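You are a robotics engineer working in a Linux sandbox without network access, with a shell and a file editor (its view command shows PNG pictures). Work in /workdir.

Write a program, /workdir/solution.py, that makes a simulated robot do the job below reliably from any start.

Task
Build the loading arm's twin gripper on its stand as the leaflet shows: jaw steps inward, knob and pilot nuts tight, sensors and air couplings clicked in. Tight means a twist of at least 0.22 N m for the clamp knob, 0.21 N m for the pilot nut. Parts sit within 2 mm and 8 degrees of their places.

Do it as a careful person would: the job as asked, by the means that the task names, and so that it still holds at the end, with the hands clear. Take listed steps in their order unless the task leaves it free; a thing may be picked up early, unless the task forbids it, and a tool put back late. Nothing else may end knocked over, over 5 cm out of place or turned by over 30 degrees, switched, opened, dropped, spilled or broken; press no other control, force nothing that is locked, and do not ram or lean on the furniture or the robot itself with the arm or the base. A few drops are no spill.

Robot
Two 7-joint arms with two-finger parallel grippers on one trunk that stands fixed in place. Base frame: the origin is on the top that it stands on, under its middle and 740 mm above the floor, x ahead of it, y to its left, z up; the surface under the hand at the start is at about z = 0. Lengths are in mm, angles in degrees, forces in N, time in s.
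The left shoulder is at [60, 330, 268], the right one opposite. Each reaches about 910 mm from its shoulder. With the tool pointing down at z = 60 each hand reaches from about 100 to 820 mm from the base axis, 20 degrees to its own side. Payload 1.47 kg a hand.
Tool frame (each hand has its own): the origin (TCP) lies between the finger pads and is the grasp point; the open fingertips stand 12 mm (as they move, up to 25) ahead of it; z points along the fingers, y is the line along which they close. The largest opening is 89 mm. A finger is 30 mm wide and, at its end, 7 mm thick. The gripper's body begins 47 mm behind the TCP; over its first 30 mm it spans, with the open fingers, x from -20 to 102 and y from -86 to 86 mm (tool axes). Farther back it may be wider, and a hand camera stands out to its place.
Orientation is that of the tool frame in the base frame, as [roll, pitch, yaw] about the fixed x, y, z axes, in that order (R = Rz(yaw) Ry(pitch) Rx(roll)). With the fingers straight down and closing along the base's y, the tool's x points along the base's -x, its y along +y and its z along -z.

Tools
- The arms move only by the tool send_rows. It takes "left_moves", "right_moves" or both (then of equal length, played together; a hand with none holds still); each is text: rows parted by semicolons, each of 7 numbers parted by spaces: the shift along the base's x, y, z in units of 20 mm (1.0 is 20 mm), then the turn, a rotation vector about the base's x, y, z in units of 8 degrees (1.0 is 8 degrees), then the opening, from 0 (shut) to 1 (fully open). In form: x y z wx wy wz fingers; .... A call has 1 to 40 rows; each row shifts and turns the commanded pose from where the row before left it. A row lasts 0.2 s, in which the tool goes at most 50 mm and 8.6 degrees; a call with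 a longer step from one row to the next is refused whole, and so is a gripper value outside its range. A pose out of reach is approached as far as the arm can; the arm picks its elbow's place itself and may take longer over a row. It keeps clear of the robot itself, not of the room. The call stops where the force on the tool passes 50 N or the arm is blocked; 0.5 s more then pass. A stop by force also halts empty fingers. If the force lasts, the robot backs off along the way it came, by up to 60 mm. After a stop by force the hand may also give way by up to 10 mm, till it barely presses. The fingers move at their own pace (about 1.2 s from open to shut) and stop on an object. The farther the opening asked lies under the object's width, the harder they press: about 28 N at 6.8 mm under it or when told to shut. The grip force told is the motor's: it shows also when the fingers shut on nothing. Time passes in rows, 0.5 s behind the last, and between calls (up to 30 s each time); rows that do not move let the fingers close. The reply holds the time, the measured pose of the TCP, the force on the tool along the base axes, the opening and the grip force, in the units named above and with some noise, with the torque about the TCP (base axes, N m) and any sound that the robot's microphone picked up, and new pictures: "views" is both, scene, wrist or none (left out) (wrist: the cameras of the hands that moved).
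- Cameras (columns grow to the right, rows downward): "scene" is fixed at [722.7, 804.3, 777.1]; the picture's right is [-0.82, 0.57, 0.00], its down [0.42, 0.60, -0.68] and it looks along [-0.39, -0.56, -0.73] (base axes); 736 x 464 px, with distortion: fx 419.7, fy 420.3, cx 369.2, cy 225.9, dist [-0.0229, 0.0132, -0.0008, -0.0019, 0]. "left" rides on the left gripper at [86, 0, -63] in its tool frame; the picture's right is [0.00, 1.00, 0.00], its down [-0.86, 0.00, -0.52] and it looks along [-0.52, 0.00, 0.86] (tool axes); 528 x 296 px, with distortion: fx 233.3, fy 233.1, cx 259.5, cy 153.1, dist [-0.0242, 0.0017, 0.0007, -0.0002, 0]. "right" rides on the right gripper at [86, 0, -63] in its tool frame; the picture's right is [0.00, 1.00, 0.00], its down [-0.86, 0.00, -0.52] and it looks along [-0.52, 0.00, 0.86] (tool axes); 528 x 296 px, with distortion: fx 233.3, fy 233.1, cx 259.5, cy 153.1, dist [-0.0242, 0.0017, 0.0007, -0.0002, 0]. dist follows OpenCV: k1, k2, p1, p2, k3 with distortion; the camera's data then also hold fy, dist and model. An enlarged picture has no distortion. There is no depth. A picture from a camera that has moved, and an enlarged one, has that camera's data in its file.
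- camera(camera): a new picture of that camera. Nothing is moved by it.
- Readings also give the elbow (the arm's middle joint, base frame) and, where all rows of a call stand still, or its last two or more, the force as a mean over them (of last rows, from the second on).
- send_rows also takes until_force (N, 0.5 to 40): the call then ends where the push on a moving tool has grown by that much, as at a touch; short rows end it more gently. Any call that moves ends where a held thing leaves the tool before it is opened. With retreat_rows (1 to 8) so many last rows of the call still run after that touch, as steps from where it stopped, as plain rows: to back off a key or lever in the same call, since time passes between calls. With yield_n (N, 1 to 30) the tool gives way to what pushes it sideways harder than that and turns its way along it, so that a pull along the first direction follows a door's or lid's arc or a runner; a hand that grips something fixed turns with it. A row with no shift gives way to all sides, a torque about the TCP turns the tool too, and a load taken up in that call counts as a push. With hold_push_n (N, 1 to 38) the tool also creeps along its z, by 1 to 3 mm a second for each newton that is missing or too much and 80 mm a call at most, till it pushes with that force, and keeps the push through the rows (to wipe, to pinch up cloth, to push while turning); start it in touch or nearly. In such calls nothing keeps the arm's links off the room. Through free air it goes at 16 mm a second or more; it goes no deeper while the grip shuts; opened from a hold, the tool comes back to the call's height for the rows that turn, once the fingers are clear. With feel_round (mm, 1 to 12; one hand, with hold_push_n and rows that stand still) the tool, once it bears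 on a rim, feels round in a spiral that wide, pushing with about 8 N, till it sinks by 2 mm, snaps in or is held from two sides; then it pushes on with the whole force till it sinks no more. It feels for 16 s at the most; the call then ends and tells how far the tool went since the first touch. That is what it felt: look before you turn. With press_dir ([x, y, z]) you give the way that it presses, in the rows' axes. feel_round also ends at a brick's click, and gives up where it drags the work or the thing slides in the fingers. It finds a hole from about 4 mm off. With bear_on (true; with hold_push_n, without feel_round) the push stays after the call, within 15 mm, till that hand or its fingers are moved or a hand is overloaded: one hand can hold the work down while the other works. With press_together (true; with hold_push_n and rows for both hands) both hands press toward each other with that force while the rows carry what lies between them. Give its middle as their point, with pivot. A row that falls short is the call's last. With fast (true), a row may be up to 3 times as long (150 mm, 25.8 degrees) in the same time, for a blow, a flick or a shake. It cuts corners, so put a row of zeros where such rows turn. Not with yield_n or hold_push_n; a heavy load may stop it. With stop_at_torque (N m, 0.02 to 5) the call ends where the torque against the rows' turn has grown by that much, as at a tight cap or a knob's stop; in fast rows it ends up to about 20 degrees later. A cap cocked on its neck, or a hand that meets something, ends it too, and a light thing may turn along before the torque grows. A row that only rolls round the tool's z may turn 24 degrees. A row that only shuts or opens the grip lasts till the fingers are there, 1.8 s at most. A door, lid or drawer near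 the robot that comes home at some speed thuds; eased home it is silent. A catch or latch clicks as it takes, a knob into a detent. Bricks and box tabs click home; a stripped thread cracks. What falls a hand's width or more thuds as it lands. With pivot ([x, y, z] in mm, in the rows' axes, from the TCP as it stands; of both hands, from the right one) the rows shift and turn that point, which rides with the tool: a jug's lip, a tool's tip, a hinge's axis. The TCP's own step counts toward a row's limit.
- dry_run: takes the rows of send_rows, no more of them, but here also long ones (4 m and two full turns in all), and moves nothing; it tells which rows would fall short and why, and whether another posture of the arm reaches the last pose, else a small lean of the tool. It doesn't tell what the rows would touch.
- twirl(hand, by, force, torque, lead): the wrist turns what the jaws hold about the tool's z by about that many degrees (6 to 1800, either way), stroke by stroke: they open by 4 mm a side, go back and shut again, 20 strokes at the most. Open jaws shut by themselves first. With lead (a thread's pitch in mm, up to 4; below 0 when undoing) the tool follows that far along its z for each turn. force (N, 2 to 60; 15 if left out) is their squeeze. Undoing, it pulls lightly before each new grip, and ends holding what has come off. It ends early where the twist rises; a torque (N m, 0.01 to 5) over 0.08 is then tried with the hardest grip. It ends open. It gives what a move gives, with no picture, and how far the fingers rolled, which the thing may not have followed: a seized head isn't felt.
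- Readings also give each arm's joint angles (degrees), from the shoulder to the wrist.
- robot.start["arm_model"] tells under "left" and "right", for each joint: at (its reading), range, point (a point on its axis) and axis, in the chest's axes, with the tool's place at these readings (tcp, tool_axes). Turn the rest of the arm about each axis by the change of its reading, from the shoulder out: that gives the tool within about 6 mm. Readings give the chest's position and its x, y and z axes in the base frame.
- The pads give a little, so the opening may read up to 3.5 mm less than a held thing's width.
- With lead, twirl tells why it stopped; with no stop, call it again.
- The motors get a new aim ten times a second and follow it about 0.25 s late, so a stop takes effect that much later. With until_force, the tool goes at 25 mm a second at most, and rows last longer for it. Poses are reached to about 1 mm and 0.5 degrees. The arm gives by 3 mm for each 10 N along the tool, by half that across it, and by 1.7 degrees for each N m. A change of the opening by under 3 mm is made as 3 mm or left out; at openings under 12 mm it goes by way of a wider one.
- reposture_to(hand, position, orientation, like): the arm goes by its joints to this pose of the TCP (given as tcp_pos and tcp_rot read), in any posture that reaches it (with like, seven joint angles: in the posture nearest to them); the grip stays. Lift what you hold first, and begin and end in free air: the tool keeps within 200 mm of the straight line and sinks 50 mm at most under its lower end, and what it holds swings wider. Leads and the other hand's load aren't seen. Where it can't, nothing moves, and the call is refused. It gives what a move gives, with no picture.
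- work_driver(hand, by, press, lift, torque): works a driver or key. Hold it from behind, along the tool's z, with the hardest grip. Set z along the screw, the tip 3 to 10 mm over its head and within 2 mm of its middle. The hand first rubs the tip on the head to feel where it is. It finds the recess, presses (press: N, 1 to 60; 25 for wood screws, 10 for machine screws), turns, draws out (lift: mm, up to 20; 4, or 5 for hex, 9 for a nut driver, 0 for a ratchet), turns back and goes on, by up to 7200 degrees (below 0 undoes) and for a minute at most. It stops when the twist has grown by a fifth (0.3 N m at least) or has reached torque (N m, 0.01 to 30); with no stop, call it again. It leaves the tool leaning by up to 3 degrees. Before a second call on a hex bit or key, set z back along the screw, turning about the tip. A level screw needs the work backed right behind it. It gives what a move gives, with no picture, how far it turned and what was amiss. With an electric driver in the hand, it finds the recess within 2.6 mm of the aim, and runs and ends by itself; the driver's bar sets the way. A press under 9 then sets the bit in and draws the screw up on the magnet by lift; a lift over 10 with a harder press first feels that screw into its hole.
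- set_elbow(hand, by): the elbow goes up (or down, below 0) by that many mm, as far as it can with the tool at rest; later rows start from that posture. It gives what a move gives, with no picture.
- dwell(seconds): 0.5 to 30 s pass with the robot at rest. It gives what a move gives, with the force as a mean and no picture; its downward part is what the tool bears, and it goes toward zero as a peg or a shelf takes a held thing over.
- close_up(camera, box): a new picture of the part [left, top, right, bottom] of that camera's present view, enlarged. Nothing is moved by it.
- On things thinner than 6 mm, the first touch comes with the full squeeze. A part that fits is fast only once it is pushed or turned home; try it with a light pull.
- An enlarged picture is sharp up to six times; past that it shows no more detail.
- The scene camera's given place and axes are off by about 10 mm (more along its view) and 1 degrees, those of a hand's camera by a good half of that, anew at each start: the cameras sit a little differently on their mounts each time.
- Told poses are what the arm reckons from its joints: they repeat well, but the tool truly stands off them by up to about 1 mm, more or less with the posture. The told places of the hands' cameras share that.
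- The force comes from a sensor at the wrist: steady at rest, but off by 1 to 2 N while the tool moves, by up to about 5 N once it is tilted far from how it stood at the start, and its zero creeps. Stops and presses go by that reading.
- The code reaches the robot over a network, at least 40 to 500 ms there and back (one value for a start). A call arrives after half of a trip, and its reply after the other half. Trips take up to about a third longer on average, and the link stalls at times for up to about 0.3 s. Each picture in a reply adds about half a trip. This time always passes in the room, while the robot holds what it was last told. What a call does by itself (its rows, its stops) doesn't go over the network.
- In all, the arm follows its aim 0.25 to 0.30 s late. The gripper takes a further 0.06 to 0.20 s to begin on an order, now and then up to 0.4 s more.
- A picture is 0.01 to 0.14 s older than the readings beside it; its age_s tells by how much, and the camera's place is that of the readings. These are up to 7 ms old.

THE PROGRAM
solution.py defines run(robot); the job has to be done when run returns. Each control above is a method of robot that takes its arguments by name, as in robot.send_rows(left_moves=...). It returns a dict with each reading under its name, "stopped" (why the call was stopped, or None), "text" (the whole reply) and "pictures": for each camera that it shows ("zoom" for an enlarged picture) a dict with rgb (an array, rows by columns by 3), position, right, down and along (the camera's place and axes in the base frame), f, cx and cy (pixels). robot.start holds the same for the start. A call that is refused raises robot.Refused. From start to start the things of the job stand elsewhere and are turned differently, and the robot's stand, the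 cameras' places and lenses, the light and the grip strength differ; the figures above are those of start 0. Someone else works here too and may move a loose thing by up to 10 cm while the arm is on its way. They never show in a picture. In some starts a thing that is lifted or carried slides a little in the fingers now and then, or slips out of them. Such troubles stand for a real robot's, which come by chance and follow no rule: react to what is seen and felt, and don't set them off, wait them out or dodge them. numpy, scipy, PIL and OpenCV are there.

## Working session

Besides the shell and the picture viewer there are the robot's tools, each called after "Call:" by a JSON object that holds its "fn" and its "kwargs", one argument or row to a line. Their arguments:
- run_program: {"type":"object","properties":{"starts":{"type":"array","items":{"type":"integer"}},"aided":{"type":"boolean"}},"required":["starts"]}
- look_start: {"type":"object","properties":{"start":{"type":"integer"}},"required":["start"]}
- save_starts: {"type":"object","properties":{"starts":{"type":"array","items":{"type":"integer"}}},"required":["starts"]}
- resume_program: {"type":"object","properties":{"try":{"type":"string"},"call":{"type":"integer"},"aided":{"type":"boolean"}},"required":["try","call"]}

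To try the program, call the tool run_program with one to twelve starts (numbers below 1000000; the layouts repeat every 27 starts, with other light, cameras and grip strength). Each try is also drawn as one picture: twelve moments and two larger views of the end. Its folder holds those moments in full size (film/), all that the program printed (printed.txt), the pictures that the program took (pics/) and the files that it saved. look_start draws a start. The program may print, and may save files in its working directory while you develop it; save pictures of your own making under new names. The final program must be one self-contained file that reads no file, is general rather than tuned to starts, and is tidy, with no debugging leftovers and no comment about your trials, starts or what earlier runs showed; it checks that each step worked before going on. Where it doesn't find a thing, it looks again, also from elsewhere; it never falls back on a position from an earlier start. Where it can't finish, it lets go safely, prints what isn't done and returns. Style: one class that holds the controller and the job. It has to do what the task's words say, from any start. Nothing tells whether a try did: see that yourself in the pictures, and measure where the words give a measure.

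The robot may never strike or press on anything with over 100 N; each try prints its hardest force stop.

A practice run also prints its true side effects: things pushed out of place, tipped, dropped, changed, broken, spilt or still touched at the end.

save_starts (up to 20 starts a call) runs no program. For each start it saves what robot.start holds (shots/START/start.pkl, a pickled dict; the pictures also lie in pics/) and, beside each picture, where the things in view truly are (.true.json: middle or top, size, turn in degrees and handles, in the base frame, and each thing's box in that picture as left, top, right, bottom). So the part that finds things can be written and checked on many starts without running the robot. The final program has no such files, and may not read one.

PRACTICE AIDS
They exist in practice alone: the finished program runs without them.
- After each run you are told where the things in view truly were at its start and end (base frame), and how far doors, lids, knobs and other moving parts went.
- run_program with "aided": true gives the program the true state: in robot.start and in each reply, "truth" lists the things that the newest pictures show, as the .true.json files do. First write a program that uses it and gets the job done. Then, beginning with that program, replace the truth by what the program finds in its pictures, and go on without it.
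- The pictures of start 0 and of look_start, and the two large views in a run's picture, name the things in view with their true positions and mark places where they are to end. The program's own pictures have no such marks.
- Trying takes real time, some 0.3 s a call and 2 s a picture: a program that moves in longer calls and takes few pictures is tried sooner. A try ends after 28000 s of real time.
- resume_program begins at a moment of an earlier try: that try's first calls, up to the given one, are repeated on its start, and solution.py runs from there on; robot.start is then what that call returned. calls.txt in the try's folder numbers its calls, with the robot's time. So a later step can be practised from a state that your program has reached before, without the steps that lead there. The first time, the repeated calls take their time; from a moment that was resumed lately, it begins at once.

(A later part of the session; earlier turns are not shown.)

Call:
{"fn": "run_program", "kwargs": {
  "starts": [4,8,1,7]
}}

```text
start 4: the program ran to its end; ended at 467 s after 160 calls; force stops 0; side effects: none; picture: runs/009_start4/film.png
truly, at the start (base frame, mm): carrier bar middle [533.0, 83.0, 50.0], turned -134.0 degrees; gripper body middle [504.0, 385.0, 18.0], turned 47.0 degrees; wedge piston middle [523.0, 524.0, 23.0], turned 39.0 degrees; jaw cover middle [601.0, 277.0, 12.0], turned 138.0 degrees; stepped jaw middle [392.0, 125.0, 15.0], turned 118.0 degrees; stepped jaw middle [150.0, 231.0, 15.0], turned 70.0 degrees; stepped jaw middle [384.0, -243.0, 15.0], turned 84.0 degrees; gripper body middle [319.0, 319.0, 18.0], turned 45.0 degrees; wedge piston middle [409.0, 359.0, 23.0], turned 127.0 degrees; jaw cover middle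 [759.0, 211.0, 12.0], turned -104.0 degrees; stepped jaw middle [490.0, 217.0, 15.0], turned 72.0 degrees; stepped jaw middle [117.0, -93.0, 15.0], turned 42.0 degrees; stepped jaw middle [347.0, -44.0, 15.0], turned -37.0 degrees; clamp knob middle [352.0, -178.0, 16.0], turned -102.0 degrees; pilot nut middle [272.0, -126.0, 11.0], turned 150.0 degrees; jaw sensor middle [134.0, 171.0, 7.0], turned 142.0 degrees
truly, at the end (base frame, mm): carrier bar middle [367.0, 198.0, 71.0], turned -135.0 degrees; gripper body middle [504.0, 385.0, 18.0], turned 47.0 degrees; wedge piston middle [523.0, 524.0, 23.0], turned 39.0 degrees; jaw cover middle [601.0, 277.0, 12.0], turned 138.0 degrees; stepped jaw middle [392.0, 125.0, 15.0], turned 118.0 degrees; stepped jaw middle [150.0, 231.0, 15.0], turned 70.0 degrees; stepped jaw middle [384.0, -243.0, 15.0], turned 84.0 degrees; gripper body middle [319.0, 319.0, 18.0], turned 45.0 degrees; wedge piston middle [409.0, 359.0, 23.0], turned 127.0 degrees; jaw cover middle [759.0, 211.0, 12.0], turned -104.0 degrees; stepped jaw middle [490.0, 217.0, 15.0], turned 72.0 degrees; stepped jaw middle [117.0, -93.0, 15.0], turned 42.0 degrees; stepped jaw middle [347.0, -44.0, 15.0], turned -37.0 degrees; clamp knob middle [352.0, -178.0, 16.0], turned -102.0 degrees; pilot nut middle [272.0, -126.0, 11.0], turned 150.0 degrees; jaw sensor middle [134.0, 171.0, 7.0], turned 142.0 degrees
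156 Setback: no sensor can be got.
156 Setback: send_rows was refused: 1.08764 is not a number from 0 to 1.
156 Setback: send_rows was refused: 1.08764 is not a number from 0 to 1.
156 Setback: send_rows was refused: 1.08764 is not a number from 0 to 1.
156 Setback: send_rows was refused: 1.08764 is not a number from 0 to 1.
Traceback (most recent call last):
  File "solution.py", line 1741, in run
    try: B.run()
         ~~~~~^^
  File "solution.py", line 1671, in run
    self.build()
    ~~~~~~~~~~^^
  File "solution.py", line 1667, in build
    raise Setback(f'the {kind} could not be fitted')
<run_path>.Setback: the sensor could not be fitted

built 2 t 465.6 real 880

start 8: the program ran to its end; ended at 696 s after 256 calls; force stops 0; side effects: none; picture: runs/009_start8/film.png
truly, at the start (base frame, mm): carrier bar middle [440.0, 223.0, 50.0], turned 45.0 degrees; gripper body middle [383.0, 620.0, 18.0], turned -83.0 degrees; wedge piston middle [481.0, 522.0, 23.0], turned 73.0 degrees; jaw cover middle [677.0, 459.0, 12.0], turned -23.0 degrees; stepped jaw middle [365.0, 378.0, 15.0], turned 35.0 degrees; stepped jaw middle [62.0, -159.0, 15.0], turned 57.0 degrees; stepped jaw middle [282.0, 4.0, 15.0], turned -109.0 degrees; gripper body middle [517.0, 441.0, 18.0], turned 86.0 degrees; wedge piston middle [617.0, 288.0, 23.0], turned 122.0 degrees; jaw cover middle [231.0, 476.0, 12.0], turned 70.0 degrees; stepped jaw middle [-8.0, -160.0, 15.0], turned -19.0 degrees; stepped jaw middle [37.0, 125.0, 15.0], turned 144.0 degrees; stepped jaw middle [447.0, 93.0, 15.0], turned 18.0 degrees; clamp knob middle [127.0, 102.0, 16.0], turned -126.0 degrees; pilot nut middle [514.0, 124.0, 11.0], turned 43.0 degrees; jaw sensor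 middle [156.0, -8.0, 7.0], turned -73.0 degrees
truly, at the end (base frame, mm): carrier bar middle [332.0, 233.0, 71.0], turned -135.0 degrees; gripper body middle [383.0, 620.0, 18.0], turned -83.0 degrees; wedge piston middle [481.0, 522.0, 23.0], turned 73.0 degrees; jaw cover middle [677.0, 459.0, 12.0], turned -23.0 degrees; stepped jaw middle [365.0, 378.0, 15.0], turned 35.0 degrees; stepped jaw middle [62.0, -159.0, 15.0], turned 57.0 degrees; stepped jaw middle [282.0, 4.0, 15.0], turned -109.0 degrees; gripper body middle [517.0, 441.0, 18.0], turned 86.0 degrees; wedge piston middle [617.0, 288.0, 23.0], turned 122.0 degrees; jaw cover middle [231.0, 476.0, 12.0], turned 70.0 degrees; stepped jaw middle [-8.0, -160.0, 15.0], turned -19.0 degrees; stepped jaw middle [37.0, 125.0, 15.0], turned 144.0 degrees; stepped jaw middle [447.0, 93.0, 15.0], turned 18.0 degrees; clamp knob middle [127.0, 102.0, 16.0], turned -126.0 degrees; pilot nut middle [514.0, 124.0, 11.0], turned 43.0 degrees; jaw sensor middle [446.0, 325.0, 52.0], turned -30.0 degrees
84 Setback: the coupling does not go home.
172 Setback: the coupling slipped out of the fingers.
built 5 t 696.2 real 1412

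start 1: the program ran to its end; ended at 853 s after 249 calls; force stops 0; side effects: none; picture: runs/009_start1/film.png
truly, at the start (base frame, mm): carrier bar middle [467.0, -99.0, 55.0], turned -45.0 degrees; gripper body middle [191.0, -232.0, 18.0], turned 136.0 degrees; wedge piston middle [133.0, 101.0, 23.0], turned 138.0 degrees; jaw cover middle [166.0, 228.0, 12.0], turned -146.0 degrees; stepped jaw middle [887.0, -317.0, 15.0], turned 146.0 degrees; stepped jaw middle [563.0, -448.0, 15.0], turned -135.0 degrees; stepped jaw middle [831.0, -354.0, 15.0], turned 3.0 degrees; gripper body middle [271.0, 46.0, 18.0], turned -6.0 degrees; wedge piston middle [160.0, -23.0, 23.0], turned 81.0 degrees; jaw cover middle [128.0, -130.0, 12.0], turned 28.0 degrees; stepped jaw middle [770.0, -156.0, 15.0], turned -95.0 degrees; stepped jaw middle [357.0, -337.0, 15.0], turned 48.0 degrees; stepped jaw middle [675.0, -186.0, 15.0], turned -51.0 degrees; clamp knob middle [697.0, -326.0, 16.0], turned 45.0 degrees; pilot nut middle [295.0, -313.0, 11.0], turned 33.0 degrees; jaw sensor middle [670.0, -249.0, 7.0], turned -9.0 degrees
truly, at the end (base frame, mm): carrier bar middle [368.0, -198.0, 71.0], turned -45.0 degrees; gripper body middle [191.0, -232.0, 18.0], turned 136.0 degrees; wedge piston middle [133.0, 101.0, 23.0], turned 138.0 degrees; jaw cover middle [309.0, -137.0, 88.0], turned -148.0 degrees; stepped jaw middle [887.0, -317.0, 15.0], turned 146.0 degrees; stepped jaw middle [285.0, -131.0, 81.0], turned 164.0 degrees; stepped jaw middle [831.0, -354.0, 15.0], turned 3.0 degrees; gripper body middle [310.0, -136.0, 58.0], turned -45.0 degrees; jaw cover middle [128.0, -130.0, 12.0], turned 28.0 degrees; stepped jaw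 middle [770.0, -156.0, 15.0], turned -95.0 degrees; stepped jaw middle [315.0, -161.0, 81.0], turned -75.0 degrees; stepped jaw middle [326.0, -120.0, 81.0], turned 46.0 degrees; clamp knob middle [697.0, -326.0, 16.0], turned 45.0 degrees; pilot nut middle [295.0, -313.0, 11.0], turned 33.0 degrees; jaw sensor middle [670.0, -249.0, 7.0], turned -9.0 degrees; air coupling middle [781.0, -364.0, 8.0], turned 86.0 degrees
56 Setback: the bar slipped out of the fingers.
built 8 t 852.3 real 1768

start 7: the program ran to its end; ended at 626 s after 171 calls; force stops 0; side effects: none; picture: runs/009_start7/film.png
truly, at the start (base frame, mm): carrier bar middle [467.0, -170.0, 55.0], turned -45.0 degrees; gripper body middle [176.0, -232.0, 18.0], turned -90.0 degrees; wedge piston middle [47.0, -102.0, 23.0], turned -73.0 degrees; jaw cover middle [280.0, 23.0, 12.0], turned -174.0 degrees; stepped jaw middle [729.0, -226.0, 15.0], turned -117.0 degrees; stepped jaw middle [256.0, -499.0, 15.0], turned 104.0 degrees; stepped jaw middle [552.0, -372.0, 15.0], turned 121.0 degrees; gripper body middle [367.0, -383.0, 18.0], turned -20.0 degrees; wedge piston middle [186.0, -20.0, 23.0], turned 124.0 degrees; jaw cover middle [175.0, 136.0, 12.0], turned 20.0 degrees; stepped jaw middle [548.0, -478.0, 15.0], turned -71.0 degrees; stepped jaw middle [648.0, -267.0, 15.0], turned 140.0 degrees; stepped jaw middle [349.0, -494.0, 15.0], turned 164.0 degrees; clamp knob middle [802.0, -271.0, 16.0], turned 76.0 degrees; pilot nut middle [616.0, -545.0, 11.0], turned 127.0 degrees; jaw sensor middle [764.0, -369.0, 7.0], turned -32.0 degrees
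truly, at the end (base frame, mm): carrier bar middle [368.0, -269.0, 71.0], turned -45.0 degrees; gripper body middle [176.0, -232.0, 18.0], turned -90.0 degrees; jaw cover middle [308.0, -208.0, 88.0], turned 94.0 degrees; stepped jaw middle [729.0, -226.0, 15.0], turned -117.0 degrees; stepped jaw middle [314.0, -232.0, 81.0], turned -74.0 degrees; stepped jaw middle [552.0, -372.0, 15.0], turned 121.0 degrees; gripper body middle [310.0, -206.0, 58.0], turned -45.0 degrees; wedge piston middle [186.0, -20.0, 23.0], turned 124.0 degrees; jaw cover middle [175.0, 136.0, 12.0], turned 20.0 degrees; stepped jaw middle [326.0, -191.0, 81.0], turned 44.0 degrees; stepped jaw middle [648.0, -267.0, 15.0], turned 140.0 degrees; stepped jaw middle [284.0, -201.0, 81.0], turned 165.0 degrees; clamp knob middle [802.0, -271.0, 16.0], turned 76.0 degrees; pilot nut middle [308.0, -208.0, 111.0], turned -87.0 degrees; jaw sensor middle [764.0, -369.0, 7.0], turned -32.0 degrees; air coupling middle [353.0, -556.0, 8.0], turned -57.0 degrees
built 8 t 625.8 real 1445
```

```bash
cd /workdir; cat /tmp/a.txt | cut -c1-330; for r in 7 1; do echo == $r; awk '/STEP 0/{p=1} p' runs/009_start$r/log.txt | grep -v "^[0-9]* [0-9]*  \. send_ [0-9]*  \[.*[0-9] $" | grep -v "until_force': 7" | cut -c1-170 | awk -v r=$r 'r==7 || /PRINT|HELD|CHECK|left the|slip|SEARCH|NOWAY|twirl|hold_push/'; done
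```

```text
Setback: no jaw can be got.
Setback: no jaw can be got.
Setback: no jaw can be got.
Setback: no jaw can be got.
Setback: no jaw can be got.
FAIL the jaw could not be fitted jaw [array([272., 392.,   0.])]
3 right 1354s cpu 379s sim ba:24 kn*:30L19 kn:0 bo*:28L19 bo:0 bo*:38L19 bo:0 pi:14 pi:13 ja:10 ja:11 ja:13 ja:12 ja:15 ! ! ! ! ! ! ! ! ! ! ! ! ! ! ! ! ! ! ! ! ! ! ! ! ! ! ! ! ! ! ! ! ! ! ! ! ! ! ! ! ! ! ! ! ! ! ! ! ! ! ! ! ! ! ! ! ! ! ! ! ! ! ! ! ! ! ! ! ! ! ! ! ! ! ! ! ! ! ! ! ! ! ! ! ! ! ! ! ! ! ! ! ! ! ! ! ! ! ! ! ! ! ! ! ! 
5 left 99s cpu 804s sim ba:17 kn:0 bo:0 bo:0 pi:14 pi:13 ja:14 ja:31 ja:41 ja*:86L30 ja:10 ja*:40L19 ja:12 ! ja*:68L30 ja:11 co:12 ! co*:34L10 co:12 nu:7 nu*:54L30 nu:6 co:90L53 co*:119L3 co:88L63 se*:105L7 se:80L62 se/S*:118L23 se:81L63
== 7
53 108 STEP 0 bar real 290
55 143 INSPECT bar[  2 140  13] y0 t0 e0.64 c0.00 -> bar[  0 139  12] y0 t0 e0.83 c0.00
55 143 GRASP right bar direct cost 13 lean 0 open 68 [ 472.1 -175.7   39.6]
61 155 HELD (array([ 0.  , -0.21, -0.07, -0.01, -0.03, -0.03]), 0.6932854916224623)
61 155 STAND [0. 0. 0.] 0.0
61 155 SEAT [ 373.  -274.1   55. ] lean 0
63 162  . send_ 16 {'until_force': 12} [ 372.6 -274.4   55.4] F [-0.1, 0.4, -6.0] w 58.0 J3 -4 J7 56 ['stopped in row 16 (right hand): force']
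66 165 STAND [-0.41 -0.18 -0.21] 0.02
66 165 CHECK bar ((0.412226293087581, 0.2597585342494515), 0.8302724263285872)
66 165 STEP 1 body real 365
72 175 SEARCH right 80 {'rack': 1, 'rest': 1, 'knob': 1, 'body': 2, 'piston': 3, 'jaw': 9, 'cover': 2, 'nut': 6, 'coupling': 2, 'sensor': 2}
74 195  . set_e 1 {'by': 250} [ 358.  -385.5  101.3] F [0.1, 0.3, 0.0] w 88.7 J3 -27 J7 -10 ['right OOR: row 1']
75 195 INSPECT body[ 80 -84   0] y145 t0 e0.63 c0.76 -> body[ 80 -85   0] y145 t0 e0.55 c0.71
75 195 GRASP right body direct cost 0 lean 0 open 68 [ 357.9 -386.1   39.2]
81 210 HELD (array([-0.11, -0.14, -0.38, -0.  ,  0.21, -0.03]), 0.6151551920688423)
81 210 STAND [ 0.3   0.03 -0.16] 0.05
81 210 SEAT [ 300.8 -206.9   78.7] lean 0
83 220  . send_ 34 {'until_force': 12} [ 300.5 -206.5   78.9] F [0.4, -0.1, -2.0] w 58.0 J3 2 J7 40 ['stopped in row 34 (right hand): force']
86 224 STAND [0.34 0.32 0.2 ] 0.03
86 224 CHECK body ((0.19872730662626745, 0.12275194554437771), 0.6955667056746382)
86 224 STEP 2 piston real 476
88 237  . set_e 1 {'by': 250} [  48.2 -101.3  113.4] F [0.2, 0.0, -0.3] w 88.4 J3 20 J7 34 ['right OOR: row 1']
89 237 INSPECT piston[-345 -106    0] y44 t0 e0.73 c0.55 -> piston[-345 -109    0] y44 t0 e0.68 c0.76
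89 237 GRASP right piston direct cost 14 lean 0 open 26 [  45.8 -102.8   52. ]
95 259 HELD (array([-0.15, -0.03, -0.14, -0.  ,  0.07, -0.  ]), 0.7403690227405474)
95 259 STAND [ 0.64 -0.27  0.36] 0.04
95 259 SEAT [ 307.6 -208.7  104.2] lean 0
97 267  . send_ 29 {'until_force': 12} [ 306.8 -208.8  103.8] F [-0.7, -0.8, 0.4] w 14.8 J3 -15 J7 3 ['stopped in row 29 (right hand): force']
100 271 STAND [ 0.2  -0.14  0.24] 0.09
100 271 CHECK piston ((0.0943620015876717, 0.12848695302312751), 0.7259701774631783)
100 271 STEP 3 jaw real 587
102 282 INSPECT jaw[275 -23   0] y-25 t0 e0.83 c0.90 -> jaw[274 -22   0] y-23 t0 e0.70 c0.94
102 282 GRASP right jaw direct cost 11 lean 0 open 22 [ 549.5 -484.3   40.9]
108 300 HELD (array([-0.13,  0.04, -0.04, -0.  ,  0.01,  0.  ]), 0.6593922653553741)
108 300 STAND [ 0.4  -0.49  0.15] 0.06
108 300 SEAT [ 330.9 -184.9  107. ] lean 0
110 304  . send_ 8 {'until_force': 12} [ 332.1 -184.8  116.3] F [0.2, 0.0, -0.4] w 12.1 J3 1 J7 -18 ['stopped in row 7 (right hand): force']
111 307  . send_ 3 {'hold_push_n': 12, 'feel_round': 3} [ 331.1 -185.3  107.1] F [-0.5, -0.4, 1.4] w 12.1 J3 1 J7 -17 ['the right tool went since the first touch: [-0.7, 
112 308  . send_ 2 {'until_force': 14} [ 331.4 -185.1  107. ] F [-2.7, -1.5, 7.2] w 12.1 J3 1 J7 -17 
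115 312 STAND [ 0.59 -0.58  0.12] 0.02
115 312 CHECK jaw ((0.1639941799093554, 0.4327064627904203), 0.7004481198366056)
115 312 STEP 4 jaw real 674
117 319 INSPECT jaw[ 146 -174    0] y-151 t0 e0.76 c0.92 -> jaw[ 145 -174    0] y-150 t0 e0.83 c0.95
117 319 GRASP right jaw direct cost 11 lean 0 open 22 [ 340.1 -491.3   40.9]
123 335 HELD (array([-0.03, -0.11, -0.02,  0.  ,  0.  , -0.  ]), 0.6573015814948413)
123 335 STAND [-0.05  0.9   0.34] 0.01
123 335 SEAT [ 275.1 -199.2  106.3] lean 0
125 340  . send_ 8 {'until_force': 12} [ 275.2 -199.5  106.7] F [-0.1, -0.6, 0.6] w 11.5 J3 16 J7 36 ['stopped in row 8 (right hand): force']
128 343 STAND [-0.04  0.38  0.25] 0.0
128 343 CHECK jaw ((0.5008301358221219, 0.2805591722796391), 0.7228151645256801)
128 343 STEP 5 jaw real 737
130 349 INSPECT jaw[  81 -242    0] y148 t0 e0.80 c0.34 -> jaw[  82 -242    0] y148 t0 e0.85 c0.98
130 349 GRASP right jaw direct cost 12 lean 0 open 22 [ 253.1 -489.7   40.9]
136 367 HELD (array([-0.43, -0.03, -0.11,  0.  , -0.  , -0.  ]), 0.70576568033444)
136 367 STAND [ 0.7  -0.01  0.05] 0.11
136 367 SEAT [ 316.2 -240.1  106.2] lean 0
138 372  . send_ 8 {'until_force': 12} [ 316.6 -240.5  106.9] F [0.0, -0.3, 0.7] w 12.1 J3 -20 J7 -75 ['stopped in row 8 (right hand): force']
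141 375 STAND [ 0.8  -0.09  0.07] 0.11
141 375 CHECK jaw ((0.26274892099903224, 0.17666583496666285), 0.8342939131497409)
141 375 STEP 6 cover real 802
143 385 INSPECT cover[-266  144    0] y44 t0 e0.77 c0.87 -> cover[-266  144    0] y44 t0 e0.71 c0.99
143 385 GRASP right cover direct cost 13 lean 0 open 36 [280.1  21.3  38.4]
149 404 HELD (array([-0.26, -0.08, -0.14, -0.  , -0.02, -0.  ]), 0.7303400621711489)
149 404 STAND [0.14 0.03 0.04] 0.04
149 404 SEAT [ 306.8 -208.4  113.9] lean 0
151 412  . send_ 20 {'until_force': 12} [ 307.  -208.4  114. ] F [-0.5, -0.4, 0.7] w 25.6 J3 -2 J7 12 ['stopped in row 20 (right hand): force']
154 415 STAND [-0.03  0.28  0.12] 0.01
154 415 CHECK cover ((0.4121900649725967, 0.4130658279983495), 0.6979296407282962)
154 415 STEP 7 nut real 862
156 422 INSPECT nut[372 -22   0] y44 t0 e0.62 c0.88 -> nut[371 -23   0] y44 t0 e0.58 c0.70
156 422 GRASP right nut direct cost 6 lean 0 open 37 [ 615.  -545.8   31.3]
162 438 HELD (array([-0.29, -0.06, -0.16, -0.  , -0.04, -0.  ]), 0.6788733689713308)
162 438 STAND [-0.15 -0.01  0.18] 0.01
162 438 SEAT [ 306.5 -208.6  131.5] lean 0
164 443  . send_ 8 {'until_force': 5} [ 306.9 -208.3  144.4] F [-0.8, -0.9, 0.1] w 27.5 J3 -2 J7 -2 ['stopped in row 8 (right hand): force']
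165 507  . twirl 1 {'by': 1800, 'force': 20, 'torque': 0.3, 'lead': 2.6} [ 306.7 -208.5  140.6] F [-0.3, -0.2, 0.2] w 41.6 J3 47 J7 175 ['fingers rolled: 1110.0', 'stroke
166 571  . twirl 1 {'by': 1800, 'force': 20, 'torque': 0.3, 'lead': 2.6} [ 306.7 -208.   138.5] F [-0.3, -0.2, 0.3] w 41.6 J3 49 J7 175 ['fingers rolled: 900.0', 'strokes
167 616  . twirl 1 {'by': 1800, 'force': 20, 'torque': 0.3, 'lead': 2.6} [ 306.3 -208.   136.6] F [-0.3, -0.3, 0.1] w 41.6 J3 15 J7 32 ['fingers rolled: 362.0', 'strokes:
170 619 STAND [-0.17  0.36 -0.09] 0.04
170 619 CHECK nut ((1.2301747730573867, 0.4641218431398347), 0.6127740389719504)
== 1
56 148  . send_ 6  [ 473.2 -104.4  108.4] F [0.3, 0.1, 0.0] w 27.6 J3 15 J7 77 ['stopped in row 6 (right hand): the held thing left the tool; the commanded pose is now th
56 148 PRINT Setback: the bar slipped out of the fingers.
64 160 SEARCH right 80 {'rack': 1, 'bar': 1, 'knob': 1, 'body': 2, 'piston': 2, 'jaw': 6, 'cover': 2, 'nut': 2, 'coupling': 2, 'sensor': 2}
72 195 HELD (array([-0.22, -0.04, -0.01,  0.  ,  0.06, -0.  ]), 0.8050728788074292)
77 205 CHECK bar ((0.8406687164418213, 0.4044949853911249), 0.7937536115187832)
83 213 SEARCH right 80 {'rack': 1, 'rest': 1, 'knob': 1, 'body': 3, 'piston': 2, 'jaw': 6, 'cover': 2, 'nut': 2, 'coupling': 2, 'sensor': 2}
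91 239 HELD (array([-0.9 ,  0.29, -0.55, -0.  ,  0.19,  2.73]), 0.5687967979538158)
96 253 CHECK body ((0.203290000358469, 0.08381311739832353), 0.6031922104452067)
104 277 HELD (array([-0.26,  0.03, -0.17, -0.  ,  0.1 , -0.  ]), 0.6218800656230974)
109 290 CHECK piston ((0.2886691022281444, 0.11066995964664735), 0.662183921844139)
117 314 HELD (array([-0.73, -0.04, -0.24,  0.  , -0.01, -0.  ]), 0.5226203893310023)
122 323 CHECK jaw ((0.35474585362667294, 0.5083895374048856), 0.6399048701981653)
131 346 HELD (array([-0.25, -0.06, -0.1 , -0.  ,  0.  ,  0.  ]), 0.591147488867262)
134 359  . send_ 3 {'hold_push_n': 12, 'feel_round': 3} [ 274.1 -130.4  107. ] F [-0.7, -0.4, 1.2] w 11.7 J3 14 J7 50 ['the right tool went since the first touch: [-1.3, 
138 365 CHECK jaw ((0.09314451640761884, 0.4183844604593365), 0.7988517712744072)
146 390 HELD (array([-0.62, -0.09, -0.2 , -0.  ,  0.  , -0.  ]), 0.6560449533333578)
151 399 CHECK jaw ((0.6014914204998464, 0.392709395837022), 0.7814210500597952)
152 410 NOWAY [165. 228. 100.]
153 412 NOWAY [165. 228. 100.]
154 418 NOWAY [165. 228. 100.]
162 439 HELD (array([-0.25,  0.  , -0.32, -0.  , -0.  , -0.  ]), 0.6650655137735646)
167 450 CHECK cover ((0.46194845849130467, 0.32825190916555386), 0.5923802724352648)
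182 480 SEARCH right 93 {'rack': 1, 'rest': 1, 'knob': 1, 'body': 1, 'piston': 1, 'jaw': 3, 'cover': 1, 'nut': 2, 'coupling': 2, 'sensor': 2}
193 512 SEARCH right 93 {'rack': 1, 'rest': 1, 'knob': 1, 'body': 1, 'piston': 1, 'jaw': 3, 'cover': 1, 'nut': 2, 'coupling': 2, 'sensor': 2}
201 543 SEARCH right 93 {'rack': 1, 'rest': 1, 'knob': 1, 'body': 1, 'piston': 1, 'jaw': 3, 'cover': 1, 'nut': 2, 'coupling': 2, 'sensor': 2}
213 574 SEARCH right 93 {'rack': 1, 'rest': 1, 'knob': 1, 'body': 1, 'piston': 1, 'jaw': 3, 'cover': 1, 'nut': 2, 'coupling': 2, 'sensor': 2}
221 600 SEARCH right 93 {'rack': 1, 'rest': 1, 'knob': 1, 'body': 1, 'piston': 1, 'jaw': 3, 'cover': 1, 'nut': 2, 'coupling': 2, 'sensor': 2}
232 626 SEARCH right 93 {'rack': 1, 'rest': 1, 'knob': 1, 'body': 1, 'piston': 1, 'jaw': 4, 'cover': 1, 'nut': 2, 'coupling': 2, 'sensor': 2}
240 664 HELD (array([-0.52, -0.  , -0.35, -0.  , -0.08, -0.  ]), 0.603422964710352)
243 734  . twirl 1 {'by': 1800, 'force': 20, 'torque': 0.3, 'lead': 2.6} [ 307.4 -137.9  141. ] F [-0.3, -0.1, -0.1] w 41.6 J3 52 J7 175 ['fingers rolled: 1110.0', 'strok
244 797  . twirl 1 {'by': 1800, 'force': 20, 'torque': 0.3, 'lead': 2.6} [ 307.5 -137.4  137. ] F [-0.2, -0.4, 0.0] w 41.6 J3 54 J7 175 ['fingers rolled: 900.0', 'strokes
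245 842  . twirl 1 {'by': 1800, 'force': 20, 'torque': 0.3, 'lead': 2.6} [ 307.  -137.2  135.9] F [-0.1, -0.3, -0.4] w 41.6 J3 23 J7 33 ['fingers rolled: 362.0', 'strokes
248 845 CHECK nut ((1.5634756430286134, 0.34107447311603895), 0.5539988650258482)
```

```bash
cd /workdir; wc -l src/*.py; ls runs | tail -20; ps aux | grep python | head
```

```text
  225 src/a_geometry.py
  123 src/b_models.py
  193 src/c_arm.py
  107 src/d_vision.py
  299 src/e_detect.py
  128 src/f_plan.py
  601 src/m_controller.py
 1676 total
002_start1
003_start0
004_start0
005_start0
006_start0
007_start0
007_start1
007_start4
007_start8
008_start0
008_start1
009_start1
009_start4
009_start7
009_start8
agent     3262  0.0  0.0   4320  2660 ?        S    11:56   0:00 grep python
```

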